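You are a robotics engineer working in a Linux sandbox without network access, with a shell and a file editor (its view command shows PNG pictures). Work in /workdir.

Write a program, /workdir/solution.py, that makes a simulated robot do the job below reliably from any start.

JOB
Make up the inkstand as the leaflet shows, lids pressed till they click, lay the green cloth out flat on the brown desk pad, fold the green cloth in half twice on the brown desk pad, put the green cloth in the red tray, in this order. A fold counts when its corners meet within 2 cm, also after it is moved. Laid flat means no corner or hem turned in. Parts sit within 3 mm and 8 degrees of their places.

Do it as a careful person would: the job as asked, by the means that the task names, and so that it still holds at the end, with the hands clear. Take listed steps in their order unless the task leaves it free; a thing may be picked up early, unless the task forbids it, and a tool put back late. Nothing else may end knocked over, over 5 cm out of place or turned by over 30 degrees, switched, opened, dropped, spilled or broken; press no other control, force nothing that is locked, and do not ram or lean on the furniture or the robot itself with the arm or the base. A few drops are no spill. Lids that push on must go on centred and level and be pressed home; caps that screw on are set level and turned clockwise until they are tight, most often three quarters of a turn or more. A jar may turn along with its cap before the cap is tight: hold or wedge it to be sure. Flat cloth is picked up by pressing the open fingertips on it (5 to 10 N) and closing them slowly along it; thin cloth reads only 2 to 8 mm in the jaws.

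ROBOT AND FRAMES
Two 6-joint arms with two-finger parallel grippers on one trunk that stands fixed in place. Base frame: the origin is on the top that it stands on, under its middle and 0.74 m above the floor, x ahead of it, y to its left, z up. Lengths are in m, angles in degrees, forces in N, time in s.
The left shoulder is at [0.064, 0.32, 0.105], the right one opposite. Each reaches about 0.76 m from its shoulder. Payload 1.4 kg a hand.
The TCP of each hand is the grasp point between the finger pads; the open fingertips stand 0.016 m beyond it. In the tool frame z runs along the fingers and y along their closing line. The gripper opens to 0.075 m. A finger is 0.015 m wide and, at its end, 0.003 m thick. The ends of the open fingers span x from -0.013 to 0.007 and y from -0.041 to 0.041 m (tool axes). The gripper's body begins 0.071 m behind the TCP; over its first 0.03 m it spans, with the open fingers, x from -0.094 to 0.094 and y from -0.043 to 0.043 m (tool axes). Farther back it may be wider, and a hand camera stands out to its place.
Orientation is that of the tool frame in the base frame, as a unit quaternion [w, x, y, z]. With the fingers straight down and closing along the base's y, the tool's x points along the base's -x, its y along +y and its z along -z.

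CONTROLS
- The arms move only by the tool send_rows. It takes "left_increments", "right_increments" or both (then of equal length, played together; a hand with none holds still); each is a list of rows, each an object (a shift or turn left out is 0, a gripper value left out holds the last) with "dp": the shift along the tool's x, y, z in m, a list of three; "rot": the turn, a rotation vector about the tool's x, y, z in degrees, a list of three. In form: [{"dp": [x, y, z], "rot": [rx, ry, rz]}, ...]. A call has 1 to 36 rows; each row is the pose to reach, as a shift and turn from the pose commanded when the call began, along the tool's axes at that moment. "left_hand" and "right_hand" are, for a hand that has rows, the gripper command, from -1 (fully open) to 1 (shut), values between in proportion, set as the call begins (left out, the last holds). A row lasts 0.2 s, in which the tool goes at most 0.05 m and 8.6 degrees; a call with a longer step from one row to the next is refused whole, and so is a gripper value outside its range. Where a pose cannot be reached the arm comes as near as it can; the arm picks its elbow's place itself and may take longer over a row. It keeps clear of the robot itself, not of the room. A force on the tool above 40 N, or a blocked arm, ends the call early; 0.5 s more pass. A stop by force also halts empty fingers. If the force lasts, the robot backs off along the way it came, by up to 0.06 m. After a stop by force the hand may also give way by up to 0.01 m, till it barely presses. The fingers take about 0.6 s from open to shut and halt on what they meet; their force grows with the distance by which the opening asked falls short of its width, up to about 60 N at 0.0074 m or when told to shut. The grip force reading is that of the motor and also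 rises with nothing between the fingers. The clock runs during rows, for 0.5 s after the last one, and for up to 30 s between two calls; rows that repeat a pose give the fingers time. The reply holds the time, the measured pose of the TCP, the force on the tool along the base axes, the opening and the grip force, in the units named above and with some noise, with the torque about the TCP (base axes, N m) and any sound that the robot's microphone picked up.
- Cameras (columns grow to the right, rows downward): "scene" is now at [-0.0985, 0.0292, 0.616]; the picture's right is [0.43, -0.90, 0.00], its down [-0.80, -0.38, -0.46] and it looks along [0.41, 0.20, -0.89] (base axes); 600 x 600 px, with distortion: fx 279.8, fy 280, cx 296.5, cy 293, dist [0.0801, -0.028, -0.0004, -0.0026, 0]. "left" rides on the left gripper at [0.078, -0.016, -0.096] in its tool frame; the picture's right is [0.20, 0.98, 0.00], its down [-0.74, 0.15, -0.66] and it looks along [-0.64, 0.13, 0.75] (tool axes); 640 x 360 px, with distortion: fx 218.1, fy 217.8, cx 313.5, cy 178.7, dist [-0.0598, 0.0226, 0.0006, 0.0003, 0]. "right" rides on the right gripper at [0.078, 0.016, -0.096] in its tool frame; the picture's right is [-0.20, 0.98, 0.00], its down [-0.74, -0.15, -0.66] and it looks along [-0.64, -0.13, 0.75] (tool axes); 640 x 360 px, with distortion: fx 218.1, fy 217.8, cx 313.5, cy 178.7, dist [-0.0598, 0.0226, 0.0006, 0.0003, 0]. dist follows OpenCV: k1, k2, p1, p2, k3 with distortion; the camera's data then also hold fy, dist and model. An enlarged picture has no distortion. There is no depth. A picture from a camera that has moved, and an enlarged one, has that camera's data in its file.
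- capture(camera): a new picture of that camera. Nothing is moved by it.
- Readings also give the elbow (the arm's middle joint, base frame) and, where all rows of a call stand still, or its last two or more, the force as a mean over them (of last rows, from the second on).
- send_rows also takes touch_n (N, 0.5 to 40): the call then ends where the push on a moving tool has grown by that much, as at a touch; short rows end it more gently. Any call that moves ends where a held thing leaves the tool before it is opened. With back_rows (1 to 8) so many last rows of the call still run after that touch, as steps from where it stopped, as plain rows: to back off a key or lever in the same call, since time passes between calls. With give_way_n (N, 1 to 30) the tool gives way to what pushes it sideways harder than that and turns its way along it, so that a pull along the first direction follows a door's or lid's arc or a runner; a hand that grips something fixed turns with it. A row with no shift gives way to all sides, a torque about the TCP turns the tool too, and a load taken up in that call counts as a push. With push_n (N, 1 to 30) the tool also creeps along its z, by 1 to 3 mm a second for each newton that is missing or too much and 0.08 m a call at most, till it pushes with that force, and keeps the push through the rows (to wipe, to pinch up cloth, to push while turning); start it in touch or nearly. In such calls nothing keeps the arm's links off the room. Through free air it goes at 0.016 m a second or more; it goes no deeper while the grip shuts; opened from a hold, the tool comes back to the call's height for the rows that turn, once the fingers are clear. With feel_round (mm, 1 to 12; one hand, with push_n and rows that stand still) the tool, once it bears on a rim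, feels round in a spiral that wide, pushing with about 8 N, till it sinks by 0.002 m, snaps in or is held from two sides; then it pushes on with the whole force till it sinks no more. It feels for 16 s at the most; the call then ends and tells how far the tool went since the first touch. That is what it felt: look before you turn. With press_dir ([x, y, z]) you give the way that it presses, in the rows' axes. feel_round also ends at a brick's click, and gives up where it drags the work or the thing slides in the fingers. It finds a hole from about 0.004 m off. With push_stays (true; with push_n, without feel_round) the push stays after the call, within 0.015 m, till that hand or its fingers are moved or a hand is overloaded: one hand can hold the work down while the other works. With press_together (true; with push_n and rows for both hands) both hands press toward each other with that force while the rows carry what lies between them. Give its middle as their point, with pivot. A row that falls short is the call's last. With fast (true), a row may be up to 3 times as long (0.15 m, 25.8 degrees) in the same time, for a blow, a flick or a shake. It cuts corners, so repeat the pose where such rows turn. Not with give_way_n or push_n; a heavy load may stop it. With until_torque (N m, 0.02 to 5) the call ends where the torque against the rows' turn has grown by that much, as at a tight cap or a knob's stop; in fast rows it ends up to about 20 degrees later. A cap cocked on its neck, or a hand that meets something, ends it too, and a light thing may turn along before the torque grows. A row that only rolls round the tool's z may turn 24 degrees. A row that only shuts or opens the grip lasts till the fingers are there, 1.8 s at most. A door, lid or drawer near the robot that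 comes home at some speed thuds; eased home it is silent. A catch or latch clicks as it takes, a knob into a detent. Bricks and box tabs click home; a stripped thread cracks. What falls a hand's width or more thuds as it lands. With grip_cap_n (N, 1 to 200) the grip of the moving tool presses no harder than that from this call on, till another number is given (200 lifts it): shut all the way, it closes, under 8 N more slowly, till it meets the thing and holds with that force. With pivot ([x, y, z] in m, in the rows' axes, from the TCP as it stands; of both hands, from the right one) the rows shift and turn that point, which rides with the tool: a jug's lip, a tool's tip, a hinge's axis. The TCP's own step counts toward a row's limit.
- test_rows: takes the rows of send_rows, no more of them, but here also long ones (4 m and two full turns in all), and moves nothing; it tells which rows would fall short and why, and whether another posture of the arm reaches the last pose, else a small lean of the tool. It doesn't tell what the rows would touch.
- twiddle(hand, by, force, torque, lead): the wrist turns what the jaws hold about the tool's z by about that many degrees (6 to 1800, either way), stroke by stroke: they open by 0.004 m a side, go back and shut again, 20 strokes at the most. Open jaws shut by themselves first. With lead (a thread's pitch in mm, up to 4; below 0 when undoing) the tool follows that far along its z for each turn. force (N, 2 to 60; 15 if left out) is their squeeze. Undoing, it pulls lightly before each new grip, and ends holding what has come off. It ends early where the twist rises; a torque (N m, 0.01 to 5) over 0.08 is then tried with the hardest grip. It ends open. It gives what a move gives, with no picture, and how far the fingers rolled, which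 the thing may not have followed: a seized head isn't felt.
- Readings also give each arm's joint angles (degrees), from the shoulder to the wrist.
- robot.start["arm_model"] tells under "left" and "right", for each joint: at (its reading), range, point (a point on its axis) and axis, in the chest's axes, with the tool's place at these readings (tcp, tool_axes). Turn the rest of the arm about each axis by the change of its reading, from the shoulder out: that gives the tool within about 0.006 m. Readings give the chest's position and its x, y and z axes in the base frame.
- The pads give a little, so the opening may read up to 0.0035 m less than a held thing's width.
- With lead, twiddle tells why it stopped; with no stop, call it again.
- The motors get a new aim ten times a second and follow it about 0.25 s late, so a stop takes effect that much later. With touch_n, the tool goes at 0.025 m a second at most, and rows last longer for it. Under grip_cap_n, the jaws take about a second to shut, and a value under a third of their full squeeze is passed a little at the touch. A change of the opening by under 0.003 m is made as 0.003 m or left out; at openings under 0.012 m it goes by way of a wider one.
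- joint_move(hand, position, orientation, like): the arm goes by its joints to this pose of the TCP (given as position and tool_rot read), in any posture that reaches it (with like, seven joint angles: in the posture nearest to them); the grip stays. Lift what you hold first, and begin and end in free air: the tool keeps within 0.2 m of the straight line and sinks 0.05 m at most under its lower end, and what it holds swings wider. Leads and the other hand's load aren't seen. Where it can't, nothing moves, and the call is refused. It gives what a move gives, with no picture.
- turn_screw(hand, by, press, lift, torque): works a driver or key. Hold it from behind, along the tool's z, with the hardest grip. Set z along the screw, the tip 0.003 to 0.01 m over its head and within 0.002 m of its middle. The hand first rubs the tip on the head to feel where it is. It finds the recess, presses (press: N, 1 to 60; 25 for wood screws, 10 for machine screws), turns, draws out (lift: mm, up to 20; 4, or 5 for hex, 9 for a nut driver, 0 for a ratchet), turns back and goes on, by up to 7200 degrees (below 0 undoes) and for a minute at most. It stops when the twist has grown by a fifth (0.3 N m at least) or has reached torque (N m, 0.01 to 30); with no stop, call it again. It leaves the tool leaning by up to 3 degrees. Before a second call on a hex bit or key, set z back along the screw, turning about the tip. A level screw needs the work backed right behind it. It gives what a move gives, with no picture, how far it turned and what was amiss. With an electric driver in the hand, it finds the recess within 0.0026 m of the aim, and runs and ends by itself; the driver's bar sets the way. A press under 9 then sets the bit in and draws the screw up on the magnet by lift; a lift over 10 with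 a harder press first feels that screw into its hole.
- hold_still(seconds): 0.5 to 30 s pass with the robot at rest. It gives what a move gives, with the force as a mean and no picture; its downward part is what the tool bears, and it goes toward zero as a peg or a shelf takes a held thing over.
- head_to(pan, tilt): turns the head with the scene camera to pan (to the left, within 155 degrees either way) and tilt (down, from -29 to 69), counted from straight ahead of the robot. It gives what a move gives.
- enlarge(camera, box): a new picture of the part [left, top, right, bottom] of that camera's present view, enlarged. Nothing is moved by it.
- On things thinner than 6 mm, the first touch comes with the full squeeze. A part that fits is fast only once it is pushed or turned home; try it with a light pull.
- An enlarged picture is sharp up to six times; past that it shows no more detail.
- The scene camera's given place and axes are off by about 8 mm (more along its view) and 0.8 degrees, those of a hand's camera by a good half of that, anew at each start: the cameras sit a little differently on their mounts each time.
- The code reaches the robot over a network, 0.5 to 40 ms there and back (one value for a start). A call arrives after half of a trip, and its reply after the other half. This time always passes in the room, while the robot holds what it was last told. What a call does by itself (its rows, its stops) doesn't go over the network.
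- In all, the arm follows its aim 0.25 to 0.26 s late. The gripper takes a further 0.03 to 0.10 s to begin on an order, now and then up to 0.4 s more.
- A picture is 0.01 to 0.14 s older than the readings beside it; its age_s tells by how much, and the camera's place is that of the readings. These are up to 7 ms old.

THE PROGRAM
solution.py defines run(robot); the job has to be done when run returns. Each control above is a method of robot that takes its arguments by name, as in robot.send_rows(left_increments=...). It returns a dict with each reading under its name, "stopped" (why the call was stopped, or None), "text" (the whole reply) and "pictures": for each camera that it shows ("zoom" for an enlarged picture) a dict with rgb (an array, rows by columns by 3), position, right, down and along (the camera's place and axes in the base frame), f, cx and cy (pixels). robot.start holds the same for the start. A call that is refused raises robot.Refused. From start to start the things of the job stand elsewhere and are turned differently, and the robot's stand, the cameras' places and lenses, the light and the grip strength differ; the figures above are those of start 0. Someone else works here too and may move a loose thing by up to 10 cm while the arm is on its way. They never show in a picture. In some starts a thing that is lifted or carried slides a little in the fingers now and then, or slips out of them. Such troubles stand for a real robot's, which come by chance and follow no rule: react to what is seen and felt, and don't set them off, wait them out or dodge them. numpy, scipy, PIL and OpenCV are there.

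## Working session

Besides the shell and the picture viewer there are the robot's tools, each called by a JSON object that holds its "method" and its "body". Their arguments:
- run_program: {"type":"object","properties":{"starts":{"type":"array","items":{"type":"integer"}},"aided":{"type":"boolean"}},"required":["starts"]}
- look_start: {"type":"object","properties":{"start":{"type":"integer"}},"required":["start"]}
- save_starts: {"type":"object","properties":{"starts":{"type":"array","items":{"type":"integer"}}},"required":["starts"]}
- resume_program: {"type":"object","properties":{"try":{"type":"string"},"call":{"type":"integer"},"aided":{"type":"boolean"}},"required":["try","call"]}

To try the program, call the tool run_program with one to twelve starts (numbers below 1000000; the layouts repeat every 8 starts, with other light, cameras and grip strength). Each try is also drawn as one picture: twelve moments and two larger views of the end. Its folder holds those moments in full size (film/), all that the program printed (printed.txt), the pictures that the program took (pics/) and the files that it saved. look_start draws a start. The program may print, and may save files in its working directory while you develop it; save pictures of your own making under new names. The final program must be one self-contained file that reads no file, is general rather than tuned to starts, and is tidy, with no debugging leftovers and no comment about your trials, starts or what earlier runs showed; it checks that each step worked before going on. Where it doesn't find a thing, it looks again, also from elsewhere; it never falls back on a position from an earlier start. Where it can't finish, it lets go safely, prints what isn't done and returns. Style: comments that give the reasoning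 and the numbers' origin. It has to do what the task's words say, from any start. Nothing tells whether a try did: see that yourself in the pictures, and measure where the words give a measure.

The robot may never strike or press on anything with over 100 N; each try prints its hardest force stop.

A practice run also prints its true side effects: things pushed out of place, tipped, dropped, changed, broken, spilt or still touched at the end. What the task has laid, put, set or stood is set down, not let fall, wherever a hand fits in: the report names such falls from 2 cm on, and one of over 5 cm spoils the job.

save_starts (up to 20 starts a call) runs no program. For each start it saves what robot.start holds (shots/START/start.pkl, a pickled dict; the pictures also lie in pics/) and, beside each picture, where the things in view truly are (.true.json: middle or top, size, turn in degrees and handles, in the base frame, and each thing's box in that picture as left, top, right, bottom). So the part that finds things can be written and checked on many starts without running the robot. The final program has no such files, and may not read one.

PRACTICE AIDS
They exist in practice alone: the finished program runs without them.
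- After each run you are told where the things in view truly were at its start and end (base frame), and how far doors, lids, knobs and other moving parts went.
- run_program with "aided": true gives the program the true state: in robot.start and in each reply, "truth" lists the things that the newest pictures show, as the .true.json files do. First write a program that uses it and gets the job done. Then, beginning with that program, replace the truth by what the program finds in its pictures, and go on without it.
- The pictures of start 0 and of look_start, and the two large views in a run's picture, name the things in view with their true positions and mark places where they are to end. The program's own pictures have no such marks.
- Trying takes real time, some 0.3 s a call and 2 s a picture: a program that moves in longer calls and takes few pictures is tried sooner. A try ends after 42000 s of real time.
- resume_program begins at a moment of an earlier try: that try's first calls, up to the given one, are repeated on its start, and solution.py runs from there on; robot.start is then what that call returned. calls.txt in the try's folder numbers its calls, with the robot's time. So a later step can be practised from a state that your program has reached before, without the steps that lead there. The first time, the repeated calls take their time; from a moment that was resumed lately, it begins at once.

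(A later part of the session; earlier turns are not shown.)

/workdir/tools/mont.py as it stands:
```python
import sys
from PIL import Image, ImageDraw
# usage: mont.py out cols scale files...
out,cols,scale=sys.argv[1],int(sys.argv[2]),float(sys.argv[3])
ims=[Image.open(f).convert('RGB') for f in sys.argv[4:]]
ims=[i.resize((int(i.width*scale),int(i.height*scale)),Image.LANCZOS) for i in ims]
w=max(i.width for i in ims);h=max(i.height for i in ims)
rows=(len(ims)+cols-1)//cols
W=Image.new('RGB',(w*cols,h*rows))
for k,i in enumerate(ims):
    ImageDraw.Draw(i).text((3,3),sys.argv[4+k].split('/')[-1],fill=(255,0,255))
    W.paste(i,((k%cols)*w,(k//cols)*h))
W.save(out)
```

```bash
cd /workdir && cat src/b_see.py && sed -n 1,110p src/a_geo.py
```

```text
# ---------------------------------------------------------------- pictures

class View:
    """A picture with its camera; the columns of R are the picture's right, down and along."""

    def __init__(self, picture):
        self.rgb = np.asarray(picture['rgb'], np.float32)
        self.size = np.array(self.rgb.shape[1::-1])
        u, _, v = np.linalg.svd(np.array([picture['right'], picture['down'], picture['along']], float).T)
        self.p, self.R = np.array(picture['position'], float), u @ v
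        self.f = np.array([picture['f'], picture.get('fy', picture['f'])], float)
        self.c = np.array([picture['cx'], picture['cy']], float) - 0.5  # count from pixel centres
        self.dist = np.array(picture.get('dist', np.zeros(5)), float)
        self.lens = np.zeros(3)  # errors of the given lens data: scale, and centre in radians

    def moved(self, p, R, lens=None):
        view = copy.copy(self)
        view.p, view.R, view.lens = p, R, self.lens if lens is None else lens
        return view

    def pixels(self, D):
        """Pixels of points that are given in the camera's own axes."""
        xy = D[..., :2] / np.maximum(D[..., 2:], 0.005) * (1 + self.lens[0]) + self.lens[1:]
        if self.dist.any():
            k1, k2, p1, p2, _ = self.dist
            x, y = xy[..., 0], xy[..., 1]
            r2 = np.minimum(x * x + y * y, 3.5)  # the polynomial holds only within the picture
            s = 1 + k1 * r2 + k2 * r2 * r2
            xy = np.stack([x * s + 2 * p1 * x * y + p2 * (r2 + 2 * x * x),
                           y * s + p1 * (r2 + 2 * y * y) + 2 * p2 * x * y], -1)
        return xy * self.f + self.c

    def project(self, points):
        return self.pixels((np.asarray(points, float) - self.p) @ self.R)

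    def rays(self, uv):
        uv = np.asarray(uv, float)
        D = at((uv - self.c) / self.f, 1.0)
        for _ in range(8 if self.dist.any() else 2):
            D[..., :2] += (uv - self.pixels(D)) / self.f
        return unit(D) @ self.R.T

    def on_level(self, uv, z):
        """Where the rays through these pixels come down to the height z."""
        d = self.rays(uv)
        return self.p + d * ((z - self.p[2]) / np.minimum(d[..., 2], -1e-3))[..., None]

    def inside(self, uv, border=3):
        return ((uv > border) & (uv < self.size - 1 - border)).all(-1)


def sample(image, uv):
    """Bilinear lookup of an image at an array of pixels."""
    flat = np.clip(np.asarray(uv, np.float32).reshape(-1, 2), -1e4, 1e4)
    table = np.pad(flat, ((0, -len(flat) % 1024), (0, 0))).reshape(-1, 1024, 2)
    out = cv2.remap(image, table, None, cv2.INTER_LINEAR, borderMode=cv2.BORDER_REPLICATE)
    return out.reshape((-1,) + image.shape[2:])[:len(flat)].reshape(np.shape(uv)[:-1] + image.shape[2:])


def blur(image, sigma):
    return cv2.GaussianBlur(np.asarray(image, np.float32), (0, 0), sigma)


def hues(view, sigma=1.2):
    """Logarithms of red and blue over green, which shade and exposure leave nearly alone."""
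    logs = np.log(blur(view.rgb, sigma) + 3)
    return np.ascontiguousarray(logs[..., [0, 2]] - logs[..., 1:2])


def commonest(values, width):
    """The middle of the densest cluster among some points."""
    values = values[::1 + len(values) // 800]
    near = cdist(values, values) < width
    return values[near[near.sum(1).argmax()]].mean(0)


def grown(mask, pixels):
    return cv2.distanceTransform((~mask).astype(np.uint8), cv2.DIST_L2, 5) <= pixels


def opened(mask, pixels):
    """A mask without its parts that are thinner than twice this many pixels."""
    return grown(~grown(~mask, pixels), pixels)


def largest(mask, weight):
    labels, count = ndimage.label(mask)
    return labels == 1 + np.argmax(np.bincount(labels.ravel(), weight.ravel())[1:]) if count else mask


def silhouette(view, points):
    """The pixels that the convex hull of these points covers."""
    mask, uv = np.zeros(view.rgb.shape[:2], np.uint8), view.project(points).reshape(-1, 2)
    cv2.fillConvexPoly(mask, cv2.convexHull(np.round(np.clip(uv, -9999, 9999)).astype(np.int32)), 1)
    return mask > 0


AROUND = unit(np.array([way for way in itertools.product((-1.0, 0.0, 1.0), repeat=3) if any(way)]))


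def behind(view, balls, margin):
    """An image that is 1 where these balls hide the view, or come within the margin of doing so."""
    hidden = np.zeros(view.rgb.shape[:2], np.float32)
    for *middle, radius in balls[(balls[:, :3] - view.p) @ view.R[:, 2] > balls[:, 3] + margin]:
        hidden[silhouette(view, middle + (radius + margin) * AROUND)] = 1
    return hidden


class Plan:
    """A grid over the desk; the first index runs along x, the second along y."""

    def __init__(self, low, high, cell):
        self.low, self.cell = np.array(low, float), cell
        self.xy = np.stack(np.meshgrid(*(np.arange(a, b, cell) for a, b in zip(low, high)), indexing='ij'), -1)

    def picture(self, view, z):
        """The level z as the view shows it, seen from straight above, and which cells are in view."""
        uv = view.project(at(self.xy, z))
        return sample(view.rgb, uv), view.inside(uv)

    def pixel(self, xy):
        return ((np.asarray(xy)[..., :2] - self.low) / self.cell)[..., ::-1]

    def place(self, pixel):
        return np.asarray(pixel, float)[..., ::-1] * self.cell + self.low


# An outline is an array (n, 2, 3) of edge elements: a point and one a hair further along the edge.
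# Seen from above, the surface that the outline belongs to lies on its left.

def segment(a, b, n):
    a, b = np.asarray(a, float), np.asarray(b, float)
    points = a + (b - a) * ((np.arange(n) + 1) / (n + 1))[:, None]
    return np.stack([points, points + unit(b - a) * 1e-4], 1)


def polygon(corners, n):
    return np.concatenate([segment(a, b, n) for a, b in zip(corners, np.roll(corners, -1, 0))])


def rectangle(x, y, z, size_x, size_y):
    return at(np.array([[-1, -1], [1, -1], [1, 1], [-1, 1]]) * [size_x / 2, size_y / 2] + [x, y], z)


def arc(x, y, z, radius, n, start=0.0, sweep=360.0):
    a = np.radians(start + sweep * (np.arange(n) + 0.5) / n)[:, None] + np.sign(sweep) * np.array([0, 1e-3])
    return at(np.stack([x + radius * np.cos(a), y + radius * np.sin(a)], -1), z)


def lathe(*profile):
    """Points on a round body whose profile is given as (radius, height) in mm."""
    return np.concatenate([arc(0, 0, z / 1000, radius / 1000, 48)[:, 0] for radius, z in profile])


def contour(body, uv, n):
    """The outline of a convex body, given as points together with their pixels in some picture."""
    hull = cv2.convexHull(uv.astype(np.float32), clockwise=True, returnPoints=False).ravel()
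    hull = np.r_[hull, hull[0]]
    way = np.r_[0, np.cumsum(length(np.diff(uv[hull], axis=0)))]
    stops = way[-1] * ((np.arange(n)[:, None] + [0.5, 0.501]) / n)
    return np.stack([np.interp(stops, way, part) for part in body[hull].T], -1)


def normals(elements):
    """Unit vectors toward the left of edge elements in a picture."""
    t = unit(elements[..., 1, :] - elements[..., 0, :])
    return np.stack([t[..., 1], -t[..., 0]], -1)


def contrast(change, tint):
    """A change of colour as one number: along the tint, or its size where the tint is zero."""
    return (change * tint).sum(-1) + 0.6 * length(change) * (length(tint) == 0)


def find_edges(view, elements, tint, reach, least):
    """Search across each element for its edge: the points, their normals and which were found."""
    n = normals(elements)
    s = np.arange(-reach - 1.5, reach + 1.51, 0.5)
    lines = elements[:, 0, None] + n[:, None] * s[:, None]
    along = n[:, None, ::-1] * [1, -1]
    # Lens blur mixes light, not grey values, so edges are located in squared values; the
    # logarithm then makes their strength independent of shadow and exposure.
    light = np.mean([sample(view.rgb, lines + k * along) for k in (-2, -1, 0, 1, 2)], 0) ** 2 + 100
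    light = ndimage.gaussian_filter1d(light, 1.5, axis=1, mode='nearest')
    level = ndimage.uniform_filter1d(light, 41, axis=1, mode='nearest')
    rise = contrast((light[:, 2:] - light[:, :-2]) / (2 * level[:, 1:-1]), tint[..., None, :])
    s = s[1:-1]
    peak = np.zeros_like(rise)
    peak[:, 1:-1] = np.where((rise[:, 1:-1] >= rise[:, 2:]) & (rise[:, 1:-1] >= rise[:, :-2]), rise[:, 1:-1], 0)
    k = np.clip(np.argmax(peak * np.exp(-(s / reach) ** 2), 1), 1, len(s) - 2)
    i = np.arange(len(k))
    a, b, c = rise[i, k - 1], rise[i, k], rise[i, k + 1]
    offset = s[k] + 0.5 * np.clip(0.5 * (a - c) / np.minimum(a - 2 * b + c, -1e-9), -1, 1)
    points = elements[:, 0] + n * offset[:, None]
    return points, n, (peak[i, k] > least) & view.inside(points)


class EdgeFit:
    """Lays an outline that depends on some unknowns onto the edges of a picture.

    outline(x) gives the edge elements in pixels; x0 and cov say what is known of x beforehand.
    hidden is an image that is 1 where something else is known to be in front.
    """

    def __init__(self, view, outline, x0, cov, tint, hidden, strong):
        self.view, self.outline, self.tint, self.hidden, self.strong = view, outline, tint, hidden, strong
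        values, vectors = np.linalg.eigh(cov)
        self.x0, self.root = np.array(x0, float), vectors * np.sqrt(np.maximum(values, 1e-18))
        z = self.search()
        for reach in (6.0, 3.5, 2.5, 2.5):
            z = self.refine(z, reach)
        self.x, self.surprise = self.x0 + self.root @ z, float(length(z))
        self.found &= np.abs(self.misfit(self.x, True)) < 1.0
        self.count = int(self.found.sum())
        self.share = self.count / max(self.visible(outline(self.x)[:, 0]).sum(), 1)
        self.clarity = self.count * self.share ** 4

    def visible(self, uv):
        return self.view.inside(uv) & (sample(self.hidden, uv) < 0.5)

    def search(self):
        """Random search from coarse to fine, in units of the prior's standard deviations."""
        rng = np.random.default_rng(0)
        z, scale = np.zeros(len(self.x0)), 1.3
        while True:
            elements, J = jacobian(lambda w: self.outline(self.x0 + self.root @ w), z, np.full(len(z), 0.01))
            near = np.flatnonzero(self.view.inside(elements[:, 0], -40))
            if len(near) < 8:
                return z
            near = near[::1 + len(near) // 160]
            elements, J = elements[near], J[near, 0]
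            spread = scale * np.median(np.sqrt((J ** 2).sum((1, 2))))
            if spread < 2.5:
                return z
            soft = min(max(spread / 7, 1.0), 8.0)
            image, across = np.log(blur(self.view.rgb, soft) + 10), normals(elements) * 1.5 * soft
            tries = z + scale * rng.normal(size=(2500, len(z))) * (np.arange(2500) > 0)[:, None]
            uv = elements[:, 0] + ((tries - z) @ J.reshape(-1, len(z)).T).reshape(len(tries), -1, 2)
            tint = self.tint if self.tint.ndim == 1 else self.tint[near]
            rise = np.tanh(contrast(sample(image, uv + across) - sample(image, uv - across), tint) / self.strong)
            seen = self.visible(uv)
            score = (rise * seen).sum(1) / np.maximum(seen.sum(1), 0.8 * np.median(seen.sum(1)) + 1)
            # Keep only the part of the step that shows in the picture.
            flat, best = J.reshape(-1, len(z)), tries[score.argmax()]
            z = np.linalg.solve(flat.T @ flat + np.eye(len(z)) * len(flat) * (soft / 8) ** 2, flat.T @ (flat @ best))
            scale *= 0.45

    def refine(self, z, reach):
        elements = self.outline(self.x0 + self.root @ z)
        self.points, self.across, self.found = find_edges(self.view, elements, self.tint, reach, self.strong / 10)
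        self.found &= self.visible(self.points)
        for _ in range(3):
            r, J = jacobian(lambda w: self.misfit(self.x0 + self.root @ w), z, np.full(len(z), 0.001))
            weight = 1 / (1 + (r / (reach / 5)) ** 2) / 0.5 ** 2  # an edge is good to half a pixel
            self.information = J.T @ (J * weight[:, None]) + np.eye(len(z))
            z = z - np.linalg.solve(self.information, J.T @ (r * weight) + z)
        return z

    def misfit(self, x, everywhere=False):
        """Pixels between the outline and the edges found."""
        r = ((self.outline(x)[:, 0] - self.points) * self.across).sum(1)
        return r if everywhere else r[self.found]


def locate(view, outline, z, tint, strong, plan, yaws):
    """Search a plan for a level outline at the height z: its (x, y, yaw) and a score up to 1."""
    image, seen = plan.picture(view, z)
    image = contrast(np.log(blur(image, 1.0) + 10), tint).astype(np.float32)
    slope = np.dstack(np.gradient(image)) * 3 / strong
    size = np.maximum(length(slope), 1e-6)
    slope = (slope * (np.tanh(size) / size * seen)[..., None]).astype(np.float32)
    half = int(length(outline[:, 0, :2]).max() / plan.cell) + 2
    slope = np.pad(slope, ((half, half), (half, half), (0, 0)))
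    best = (-1.0, None)
    for yaw in yaws:
        turned = placed(outline, (0, 0, yaw))[..., :2]
        cells = np.round(turned[:, 0] / plan.cell).astype(int) + half
        kernel = np.zeros((2 * half + 1, 2 * half + 1, 2), np.float32)
        np.add.at(kernel, (cells[:, 0], cells[:, 1]), -normals(turned) / len(cells))
        score = cv2.matchTemplate(slope, kernel, cv2.TM_CCORR)
        cell = np.unravel_index(score.argmax(), score.shape)
        if score[cell] > best[0]:
            best = (float(score[cell]), np.r_[plan.xy[cell], yaw])
    return best[1], best[0]


import contextlib
import copy
import functools
import itertools
import re

import cv2
import numpy as np
from scipy import ndimage, stats
from scipy.spatial.distance import cdist
from scipy.spatial.transform import Rotation


class Trouble(Exception):
    """A step has not gone as it should."""


# A picture that lacks what is looked for leaves an empty selection, on which numpy raises the other two.
MISHAPS = (Trouble, ValueError, IndexError)


# ---------------------------------------------------------------- geometry

UP = np.array([0.0, 0.0, 1.0])


def rot(axis, degrees):
    c, s = np.cos(np.radians(degrees)), np.sin(np.radians(degrees))
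    if axis == 'x':
        return np.array([[1, 0, 0], [0, c, -s], [0, s, c]])
    if axis == 'y':
        return np.array([[c, 0, s], [0, 1, 0], [-s, 0, c]])
    return np.array([[c, -s, 0], [s, c, 0], [0, 0, 1]])


def turn(vector):
    return Rotation.from_rotvec(np.array(vector, float), degrees=True).as_matrix()


def turn_of(R):
    return Rotation.from_matrix(R).as_rotvec(degrees=True)


def wrap(angle, period=360.0):
    return (angle + period / 2) % period - period / 2


def length(v):
    return np.linalg.norm(v, axis=-1)


def unit(v):
    return v / np.maximum(length(v), 1e-12)[..., None]


def heading(v):
    return float(np.degrees(np.arctan2(v[1], v[0])))


def toward(degrees):
    return np.array([np.cos(np.radians(degrees)), np.sin(np.radians(degrees))])


def at(xy, z):
    """Points of the desk's plane, raised to the height z."""
    xy = np.asarray(xy, float)[..., :2]
    return np.concatenate([xy, np.broadcast_to(z, xy.shape[:-1])[..., None]], -1)


def down(yaw, pitch=0.0, roll=0.0, spin=0.0):
    """Fingers down, the hand's camera facing the heading yaw.

    pitch swings the tips that way and roll to the left of it; spin then turns the hand about its own axis.
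    """
    return rot('z', yaw) @ rot('y', -pitch) @ rot('x', roll) @ rot('z', spin) @ np.diag([-1.0, 1.0, -1.0])


def angles_of(R):
    """The yaw, pitch and roll that give this orientation."""
    return Rotation.from_matrix(R @ down(0)).as_euler('ZYX', degrees=True) * [1, -1, 1]


def pose_of(where):
    """The pose (p, R) of a place, which is (x, y, yaw) and may go on with z and tilts about x and y."""
    x, y, yaw, z, *tilts = np.r_[where, 0, 0, 0][:6]
    return np.array([x, y, z]), turn([*tilts, 0]) @ rot('z', yaw)


def placed(points, where):
    """Points given in a thing's own axes, for the thing standing at this place."""
    p, R = pose_of(where)
    return np.asarray(points, float) @ R.T + p


# -------------------------------------------------------------- kinematics

# Link sizes and ranges as robot.start['arm_model'] gives them; its third joint does not move.
FOOT = {'left': np.array([0.06, 0.30, 0.105]), 'right': np.array([0.06, -0.30, 0.105])}
SHOULDER_OUT, UPPER_ARM, FOREARM, WRIST = 0.02, 0.264, np.array([0.245, 0.0, 0.06]), 0.074
TCP_FROM_WRIST = np.array([0.044, 0.0, 0.1663])
RANGES = np.array([[-148, 173], [-88, 118], [2, 175], [-88, 88], [2, 178], [-118, 118]], float)
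ELBOW_STRAIGHT = np.degrees(np.arctan2(FOREARM[2], FOREARM[0]))
MIRROR = {'left': -1.0, 'right': 1.0}


def link_poses(side, q):
    """Poses (p, R) of the foot, upper arm, forearm, wrist and TCP at the joint angles q."""
    m, poses = MIRROR[side], [(FOOT[side], np.eye(3))]
    R = rot('z', m * q[0])
    p = FOOT[side] + R[:, 0] * SHOULDER_OUT
```

```bash
cd /workdir && sed -n 110,260p src/a_geo.py; grep -n "learn base\|fit.* base" runs/111_start74/log.txt | head -20; grep -h "learn base" runs/107_*/log.txt | awk '{print $8,$10,$12,$14}' | tr '\n' ';'
```

```text
    p = FOOT[side] + R[:, 0] * SHOULDER_OUT
    for angle, link in ((q[1], [0, 0, UPPER_ARM]), (q[2] - 90, FOREARM), (q[3], [WRIST, 0, 0])):
        R = R @ rot('y', angle)
        poses.append((p, R))
        p = p + R @ link
    R = R @ rot('z', m * (90 - q[4])) @ rot('x', m * q[5]) @ rot('y', 90)
    return poses + [(p + R @ TCP_FROM_WRIST, R)]


def forward(side, q):
    return link_poses(side, q)[-1]


def inverse(side, p, R):
    """Joint angles (elbow up) for a pose of the TCP; too far out, the arm is just stretched."""
    m = MIRROR[side]
    wrist = p - R @ TCP_FROM_WRIST - FOOT[side]
    azimuth = heading(wrist)
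    R = rot('z', -azimuth) @ R
    swing = np.degrees(np.arcsin(np.clip(R[1, 2], -1, 1)))
    pitch = wrap(heading([R[0, 2], -R[2, 2]]) - 90) + 90
    out = length(wrist[:2]) - SHOULDER_OUT - WRIST * np.cos(np.radians(pitch))
    up = wrist[2] + WRIST * np.sin(np.radians(pitch))
    span, fore = np.hypot(out, up), length(FOREARM)
    bend = np.arccos(np.clip((span ** 2 - UPPER_ARM ** 2 - fore ** 2) / (2 * UPPER_ARM * fore), -1, 1))
    lift = np.arccos(np.clip((span ** 2 + UPPER_ARM ** 2 - fore ** 2) / (2 * UPPER_ARM * span), -1, 1))
    shoulder, elbow = np.degrees(np.arctan2(out, up) - lift), np.degrees(bend) + ELBOW_STRAIGHT
    roll = heading(((rot('y', pitch) @ rot('z', swing)).T @ R[:, 1])[1:])
    return np.array([m * azimuth, shoulder, elbow, pitch - shoulder - elbow + 90, 90 - m * swing, m * roll])


def chain(a, b, n):
    """A row of n balls (x, y, z, radius) from the ball a to the ball b."""
    return np.add(a, np.outer(np.arange(n) / max(n - 1, 1), np.subtract(b, a)))


def gap(balls, others):
    """The least distance between two sets of balls."""
    return (cdist(balls[:, :3], others[:, :3]) - balls[:, 3:] - others[:, 3]).min() if len(others) else 1.0


def carried(balls, pose):
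    """Balls that are given in the tool's axes, for the tool in this pose."""
    return np.c_[balls[:, :3] @ pose[1].T + pose[0], balls[:, 3]]


@functools.lru_cache(None)
def hand_balls(side, opening):
    """Balls that fill the gripper and its camera, laid over their pictures from the head."""
    camera_y, jaw = MIRROR[side] * 0.016, opening / 2
    balls = [chain([0.078, camera_y, -0.096, 0.020], [0.088, camera_y, -0.107, 0.015], 2),
             chain([0.055, camera_y, -0.108, 0.010], [0.0, 0.0, -0.135, 0.010], 4),
             chain([-0.044, 0, -0.115, 0.036], [-0.044, 0, -0.175, 0.042], 3)]
    for s in (-1, 1):
        balls += [chain([-0.005, s * 0.028, -0.086, 0.017], [-0.080, s * 0.028, -0.086, 0.017], 5),
                  chain([-0.083, s * 0.025, -0.057, 0.009], [-0.096, s * 0.035, -0.073, 0.010], 2),
                  chain([0.001, s * (jaw + 0.003), 0.004, 0.005], [-0.004, s * (jaw + 0.014), -0.055, 0.014], 6),
                  chain([-0.012, s * (jaw + 0.003), -0.016, 0.004], [-0.045, s * (jaw + 0.008), -0.062, 0.010], 4)]
    return np.concatenate(balls)


# Balls that fill the foot and the three links of an arm, each in its own axes. They are fitted
# to the poses at which test_rows finds that the robot would meet itself.
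LINKS = [np.r_[chain([0, -0.075, -0.075, 0.043], [0, 0.075, -0.075, 0.043], 7),
               chain([0, 0, -0.085, 0.060], [0, 0, -0.025, 0.064], 3)],
         chain([0, 0, 0, 0.046], [0, 0, 0.268, 0.044], 9),
         np.r_[chain([0, 0, 0, 0.058], [0.020, 0, 0.050, 0.062], 2),
               chain([0.060, 0, 0.060, 0.040], [0.200, 0, 0.070, 0.044], 6)],
         np.r_[chain([0, 0, 0, 0.050], [0.070, 0, 0, 0.033], 3),
               chain([0.065, -0.015, 0.070, 0.035], [0.065, 0.015, 0.070, 0.035], 2),
               chain([0.075, 0, 0.035, 0.034], [0.095, 0, 0.088, 0.018], 2)]]


def link_balls(side, p, R):
    """Balls that fill an arm: first its foot and upper arm, then its forearm and wrist."""
    balls = [carried(shape, pose) for shape, pose in zip(LINKS, link_poses(side, inverse(side, p, R)))]
    return np.concatenate(balls[:2]), np.concatenate(balls[2:])


# ----------------------------------------------------------- least squares

def jacobian(function, x, steps):
    base = function(x)
    return base, np.stack([(function(x + step) - base) / step.sum() for step in np.diag(steps)], -1)


def descend(misfit, x):
    """The nearest least-squares minimum of a function of some angles (degrees)."""
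    for _ in range(25):
        r, J = jacobian(misfit, x, np.full(len(x), 0.2))
        step = -np.linalg.lstsq(J, r, rcond=None)[0]
        step *= min(1, 15 / max(length(step), 1e-9))
        step = min((step * share for share in (1, 0.4, 0.15, 0.05, 0)), key=lambda step: length(misfit(x + step)))
        x = x + step
        if length(step) < 0.1:
            break
    return x


class Estimate:
    """Named groups of unknowns with priors, fitted to all observations by robust Gauss-Newton."""

    def __init__(self):
        self.slots, self.terms = {}, []
        self.x, self.prior, self.sd, self.cov = np.zeros(0), np.zeros(0), np.zeros(0), np.zeros((0, 0))

    def add(self, name, value, sd):
        old, sd = len(self.x), np.asarray(sd, float)
        value = np.broadcast_to(value, sd.shape)
        self.slots[name] = np.arange(old, old + len(sd))
        self.x, self.prior, self.sd = np.r_[self.x, value], np.r_[self.prior, value], np.r_[self.sd, sd]
        cov = np.diag(self.sd ** 2)
        cov[:old, :old] = self.cov
        self.cov = cov

    def __getitem__(self, name):
        return self.x[self.slots[name]]

    def index(self, names):
        return np.concatenate([self.slots[name] for name in names])

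    def belief(self, names):
        i = self.index(names)
        return self.x[i], self.cov[np.ix_(i, i)]

    def observe(self, names, residual):
        """Take in one more observation; residual gives its misfit in standard deviations."""
        self.terms.append((self.index(names), residual))
        for _ in range(12):
            H, g = np.diag(self.sd ** -2), (self.x - self.prior) * self.sd ** -2
            for i, term in self.terms:
                r, J = jacobian(term, self.x[i], self.sd[i] * 1e-3)
                weight = 1 / (1 + (r / max(1.5, 2 * np.median(np.abs(r)))) ** 2)
                H[np.ix_(i, i)] += J.T @ (J * weight[:, None])
                g[i] += J.T @ (r * weight)
            self.cov = np.linalg.inv(H)
            step = self.cov @ g
            self.x = self.x - step
            if np.abs(step / self.sd).max() < 0.01:
                break


15:[50 73s] fit 14 base 0.29 n 59 share 0.25 surprise 1.9 rms 0.29
22:[52 78s] fit 15 base 0.36 n 68 share 0.28 surprise 1.2 rms 0.42
24:[54 83s] fit 16 base 0.96 n 244 share 1.00 surprise 4.6 rms 0.19
25:[62 94s] fit 17 learn base n 34 share 0.19 surprise 4.2 rms 0.38
26:[62 94s] fit 18 learn base n 24 share 0.14 surprise 4.7 rms 0.54
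27:[62 94s] fit 19 learn base n 8 share 0.10 surprise 3.1 rms 0.57
28:[62 94s] fit 20 learn base n 14 share 0.08 surprise 3.6 rms 0.45
33:[71 114s] fit 22 base 0.28 n 69 share 0.28 surprise 1.6 rms 0.22
34:[73 118s] fit 23 base 0.36 n 68 share 0.28 surprise 1.5 rms 0.45
35:[75 121s] fit 24 base 0.73 n 188 share 1.00 surprise 6.3 rms 0.17
218 1.00 1.9 0.12;175 1.00 3.1 0.12;165 1.00 1.7 0.16;107 1.00 2.2 0.12;207 1.00 3.6 0.13;179 1.00 3.9 0.13;186 0.99 2.3 0.12;114 1.00 2.8 0.12;206 1.00 5.4 0.17;172 1.00 6.0 0.16;166 1.00 3.9 0.18;105 1.00 4.6 0.13;221 1.00 4.2 0.13;187 1.00 4.7 0.10;173 1.00 3.0 0.14;119 1.00 4.1 0.11;217 1.00 8.4 0.17;183 1.00 4.2 0.15;175 1.00 3.5 0.12;113 1.00 2.9 0.14;216 1.00 4.1 0.14;172 1.00 4.6 0.13;155 1.00 3.0 0.11;105 1.00 4.0 0.13;211 1.00 4.0 0.14;173 1.00 4.7 0.16;160 1.00 3.1 0.19;106 1.00 2.1 0.15;188 0.99 2.9 0.11;201 0.97 3.1 0.11;169 1.00 2.2 0.10;111 1.00 2.3 0.12;72 0.69 3.4 0.17;91 0.55 2.1 0.20;55 0.24 4.2 0.36;69 0.38 1.4 0.30;201 1.00 4.0 0.15;177 1.00 4.7 0.14;171 0.93 3.2 0.15;113 1.00 3.0 0.14;212 1.00 5.4 0.15;171 1.00 5.9 0.12;168 0.99 3.4 0.15;105 1.00 3.7 0.14;220 1.00 3.9 0.15;178 1.00 4.5 0.12;167 1.00 2.4 0.12;112 1.00 4.0 0.13;
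```

```bash
cd /workdir && grep -A3 "RIM" runs/111_start74/log.txt | cut -c1-330 | head -16; echo; grep -h -A3 "RIM" runs/10[4-9]_*/log.txt runs/110_*/log.txt runs/111_*/log.txt | grep ">>" | sed 's/^[^ ]* [^ ]* *>> //; s/[-0-9.]\+/N/g' | cut -c1-260 | sort | uniq -c | sort -rn | head
```

```text
[85 136s]   RIM off [-0.  1.  0.] tilt 2 yaw 82
[86 153s]    >> send_rows ['the left tool went since the first touch: [0.0003, -0.0001, 0.0]']
[87 155s]   feel [ 0.4  0.  -3.8]
[89 156s] held [ 0.1  0.  -0.   0.1  0.1 -0.3] 0.87 0.87 74 74 err [ 3.4 -1.3 10.5] tilt 2
--
[94 163s]   RIM off [-0.  4. 12.] tilt 2 yaw 82
[95 180s]    >> send_rows ['the left tool went since the first touch: [0.0001, -0.0001, 0.0]']
[96 182s]   feel [ 1.3  0.9 11.1]
[98 183s] held [ 0.2  0.  -0.  -0.   0.1 -0.3] 0.86 0.85 73 72 err [ 4.3 -0.9 10. ] tilt 2
--
[104 191s]   RIM off [-1. -3. 12.] tilt 2 yaw 82
[105 208s]    >> send_rows ['the left tool went since the first touch: [0.0002, -0.0002, -0.0001]']
[106 210s]   feel [-1.3 -0.5  0.2]
[107 210s] MARK ink107
--
[130 252s]   RIM off [-1.  3. 12.] tilt 1 yaw 90

     25 send_rows ['the left tool went since the first touch: [N, N, N]']
      4 send_rows ['the left tool went since the first touch: [N, N, N]', 'stopped in row N (left hand): it sank and bears again, or is held from two sides; the commanded pose is now the measured one']
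```

```bash
cd /workdir && grep -h "PEN.* left" runs/11[01]_*/log.txt | sed 's/^[^ ]* [^ ]* PEN //; s/  */ /g' | head -70
```

```text
red left [-1.8 -1.3] tilt 3 seen [-0.8 -1.8] lean [-1.5 -2.1] share 0.94
blue left [-3. 0.1] tilt 4 seen [-3.8 -0.1] lean [-1.1 -0.5] share 0.62
red left [ 1.1 -0.8] tilt 0 seen [-0.3 0.1] lean [-0.3 -0.8] share 1.00
red left [1.8 1.3] tilt 3 seen [2.1 0.3] lean [1.7 1. ] share 0.96
blue left [0. 0.] tilt 0 seen [ 1.5 -1.1] lean [ 3.1 -1.2] share 0.54
red left [-3.1 0.5] tilt 3 seen [-3. 0.2] lean [-3.4 0. ] share 0.96
blue left [2.1 0.8] tilt 2 seen [4.2 0.9] lean [5.8 0.1] share 0.58
red left [-2.3 1.7] tilt 4 seen [-3. 1.9] lean [-3.3 0.3] share 0.92
blue left [0. 0.] tilt 1 seen [3.6 0.5] lean [4.5 1. ] share 0.56
red left [0. 0.] tilt 0 seen [-0.2 -0.8] lean [-0.9 -1.1] share 1.00
blue left [-1.1 -0.9] tilt 0 seen [ 0.6 -0.6] lean [2.6 0.2] share 0.52
red left [-2.1 0.7] tilt 3 seen [-1.3 1.3] lean [-2.2 0.8] share 0.94
blue left [-2.8 1.5] tilt 3 seen [-3. 0.8] lean [-0.8 0.2] share 0.77
red left [-3.1 0.6] tilt 3 seen [-1.5 0.5] lean [-2.4 0.2] share 0.96
red left [0. 0.] tilt 0 seen [0.4 0.2] lean [ 2.3 -0.1] share 0.98
blue left [0. 0.] tilt 0 seen [-0.1 1.1] lean [ 0.9 -0.8] share 0.62
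red left [-1.8 -1.3] tilt 3 seen [-1.5 -1.6] lean [-0.9 -1.6] share 0.98
blue left [-1.1 -0.9] tilt 0 seen [-0.6 0.5] lean [ 0.9 -0.1] share 0.42
red left [0. 0.] tilt 0 seen [-0.8 -0.6] lean [ 0.3 -0.6] share 0.90
blue left [-3.1 -0.8] tilt 3 seen [-3.1 -0.9] lean [-1.6 -0.9] share 0.46
red left [ 0.2 -1. ] tilt 0 seen [-0.2 -0.5] lean [ 1.1 -0.5] share 0.96
blue left [-3. 0.2] tilt 4 seen [-4.1 1.4] lean [-0.9 -0.4] share 0.67
red left [0.8 1.1] tilt 1 seen [1.2 0.8] lean [2.9 0.9] share 0.98
blue left [1.3 2.9] tilt 4 seen [4.1 3.5] lean [4.4 2.7] share 0.58
red left [-2. -0.3] tilt 2 seen [-1.4 -0.1] lean [-0.1 -0.7] share 0.96
blue left [ 1. -0.1] tilt 1 seen [2.5 0.4] lean [3.3 0.3] share 0.46
red left [1. 0.2] tilt 0 seen [ 0.5 -1.8] lean [ 1.8 -0.9] share 0.96
blue left [0. 0.] tilt 0 seen [ 1.4 -0.8] lean [ 0.7 -0.1] share 0.52
red left [ 2.1 -0.7] tilt 3 seen [ 0.5 -1.7] lean [ 1.8 -2.2] share 0.88
blue left [ 2. -0.2] tilt 3 seen [3.3 0.2] lean [3.2 0.2] share 0.50
red left [0. 0.] tilt 0 seen [ 1.4 -0.3] lean [ 2.7 -0.3] share 0.98
blue left [ 1. -0.2] tilt 0 seen [ 0.2 -1.8] lean [ 1.3 -0.8] share 0.83
red left [0. 0.] tilt 0 seen [ 0.3 -0.7] lean [ 0.4 -0.6] share 0.96
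blue left [-1. 0.2] tilt 0 seen [-0.7 -1.3] lean [ 0. -1.3] share 0.81
red left [-1.7 -2.3] tilt 3 seen [ 0. -2.4] lean [ 0.4 -3.2] share 1.00
blue left [-2.3 -1.7] tilt 4 seen [-2.7 -3.8] lean [-2.1 -3.2] share 0.77
red left [-2.3 1.7] tilt 4 seen [-1.5 2.8] lean [-1.8 2.2] share 1.00
blue left [-1. 0.2] tilt 0 seen [-1.1 -1.2] lean [-0.6 -1.3] share 0.77
```

```bash
cd /workdir && ls runs/110_*/ | head -60 | tr '\n' ' '; grep -h -B1 "PEN blue left" runs/110_*/log.txt | grep fit | head -8
```

```text
runs/110_start74/: calls.txt d001_pad.jpg d002_learn.jpg d003_learn.jpg d004_learn.jpg d005_learn.jpg d006_learn.jpg d007_learn.jpg d008_learn.jpg d009_learn.jpg d010_learn.jpg d011_learn.jpg d012_learn.jpg d013_learn.jpg d014_base.jpg d015_base.jpg d016_base.jpg d017_learn.jpg d018_learn.jpg d019_learn.jpg d020_learn.jpg d021_pen.jpg d022_pen.jpg d023_pen.jpg d024_unseen.jpg d025_survey.jpg d026_survey.jpg d027_survey.jpg d028_survey.jpg d029_survey.jpg d030_survey.jpg d031_survey.jpg d032_survey.jpg d033_survey.jpg film.png log.txt printed.txt solution.py  runs/110_start79/: calls.txt d001_pad.jpg d002_learn.jpg d003_learn.jpg d004_learn.jpg d005_learn.jpg d006_learn.jpg d007_learn.jpg d008_learn.jpg d009_learn.jpg d010_learn.jpg d011_learn.jpg d012_learn.jpg d013_learn.jpg d014_base.jpg d015_base.jpg d016_base.jpg d017_learn.jpg d018_learn.jpg [144 218s] fit 22 pen n 30 share 0.62 surprise 2.7 rms 0.41
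[152 241s] fit 21 pen n 26 share 0.54 surprise 2.3 rms 0.41
[239 393s] fit 23 pen n 28 share 0.58 surprise 3.0 rms 0.38
[325 541s] fit 25 pen n 27 share 0.56 surprise 2.1 rms 0.39
[402 663s] fit 27 pen n 25 share 0.52 surprise 2.5 rms 0.38
[145 217s] fit 22 pen n 37 share 0.77 surprise 2.3 rms 0.50
```

```bash
cd /workdir && ls runs/110_start79/*pen.jpg && python3 tools/mont.py pics/m.png 2 1 runs/110_start79/d021_pen.jpg runs/110_start79/d022_pen.jpg runs/110_start79/d023_pen.jpg runs/110_start74/d022_pen.jpg
```

```text
ls: cannot access 'runs/110_start79/*pen.jpg': No such file or directory
```

```bash
cd /workdir && ls runs/11[01]_*/*pen.jpg | tr '\n' ' '; grep -B1 "PEN blue left" runs/111_*/log.txt | grep fit | cut -c1-80
```

```text
runs/110_start74/d021_pen.jpg runs/110_start74/d022_pen.jpg runs/110_start74/d023_pen.jpg runs/110_start84/d020_pen.jpg runs/110_start84/d021_pen.jpg runs/110_start84/d022_pen.jpg runs/110_start84/d023_pen.jpg runs/110_start84/d024_pen.jpg runs/110_start84/d025_pen.jpg runs/110_start84/d026_pen.jpg runs/110_start84/d027_pen.jpg runs/110_start85/d021_pen.jpg runs/110_start85/d022_pen.jpg runs/110_start85/d023_pen.jpg runs/111_start79/d021_pen.jpg runs/111_start79/d022_pen.jpg runs/111_start79/d023_pen.jpg runs/111_start79/d024_pen.jpg runs/111_start79/d025_pen.jpg runs/111_start79/d026_pen.jpg runs/111_start79/d027_pen.jpg runs/111_start79/d028_pen.jpg runs/111_start84/d020_pen.jpg runs/111_start84/d021_pen.jpg runs/111_start84/d022_pen.jpg runs/111_start84/d023_pen.jpg runs/111_start84/d024_pen.jpg runs/111_start84/d026_pen.jpg runs/111_start84/d027_pen.jpg runs/111_start84/d028_pen.jpg runs/111_start85/d023_pen.jpg runs/111_start85/d024_pen.jpg runs/111_start85/d025_pen.jpg runs/111_start85/d027_pen.jpg runs/111_start85/d028_pen.jpg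 runs/111_start85/d029_pen.jpg runs/111_start85/d030_pen.jpg runs/111_start85/d032_pen.jpg runs/111_start79/log.txt-[139 216s] fit 22 pen n 30 share 0.62 surprise 2.3 rms 
runs/111_start79/log.txt-[215 339s] fit 24 pen n 20 share 0.42 surprise 1.8 rms 
runs/111_start79/log.txt-[288 454s] fit 26 pen n 22 share 0.46 surprise 1.6 rms 
runs/111_start79/log.txt-[363 572s] fit 28 pen n 32 share 0.67 surprise 3.7 rms 
runs/111_start84/log.txt-[146 237s] fit 21 pen n 28 share 0.58 surprise 2.3 rms 
runs/111_start84/log.txt-[232 385s] fit 23 pen n 22 share 0.46 surprise 1.7 rms 
runs/111_start84/log.txt-[305 500s] fit 26 pen n 25 share 0.52 surprise 1.3 rms 
runs/111_start84/log.txt-[380 619s] fit 28 pen n 24 share 0.50 surprise 1.3 rms 
runs/111_start85/log.txt-[141 222s] fit 24 pen n 40 share 0.83 surprise 1.6 rms 
runs/111_start85/log.txt-[217 345s] fit 27 pen n 39 share 0.81 surprise 1.0 rms 
runs/111_start85/log.txt-[289 459s] fit 29 pen n 37 share 0.77 surprise 1.4 rms 
runs/111_start85/log.txt-[364 578s] fit 32 pen n 37 share 0.77 surprise 0.9 rms 
```

```bash
cd /workdir && python3 - <<'E'
from PIL import Image
fs=['110_start84/d021','110_start84/d020','111_start79/d024','111_start79/d026','111_start84/d026','111_start85/d027']
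ims=[Image.open('runs/%s_pen.jpg'%f).crop((200,80,400,300)).resize((400,440),Image.LANCZOS) for f in fs]
m=Image.new('RGB',(1200,880))
for i,im in enumerate(ims): m.paste(im,(i%3*400,i//3*440))
m.save('pics/m.png')
E
```

```text
(no output)
```

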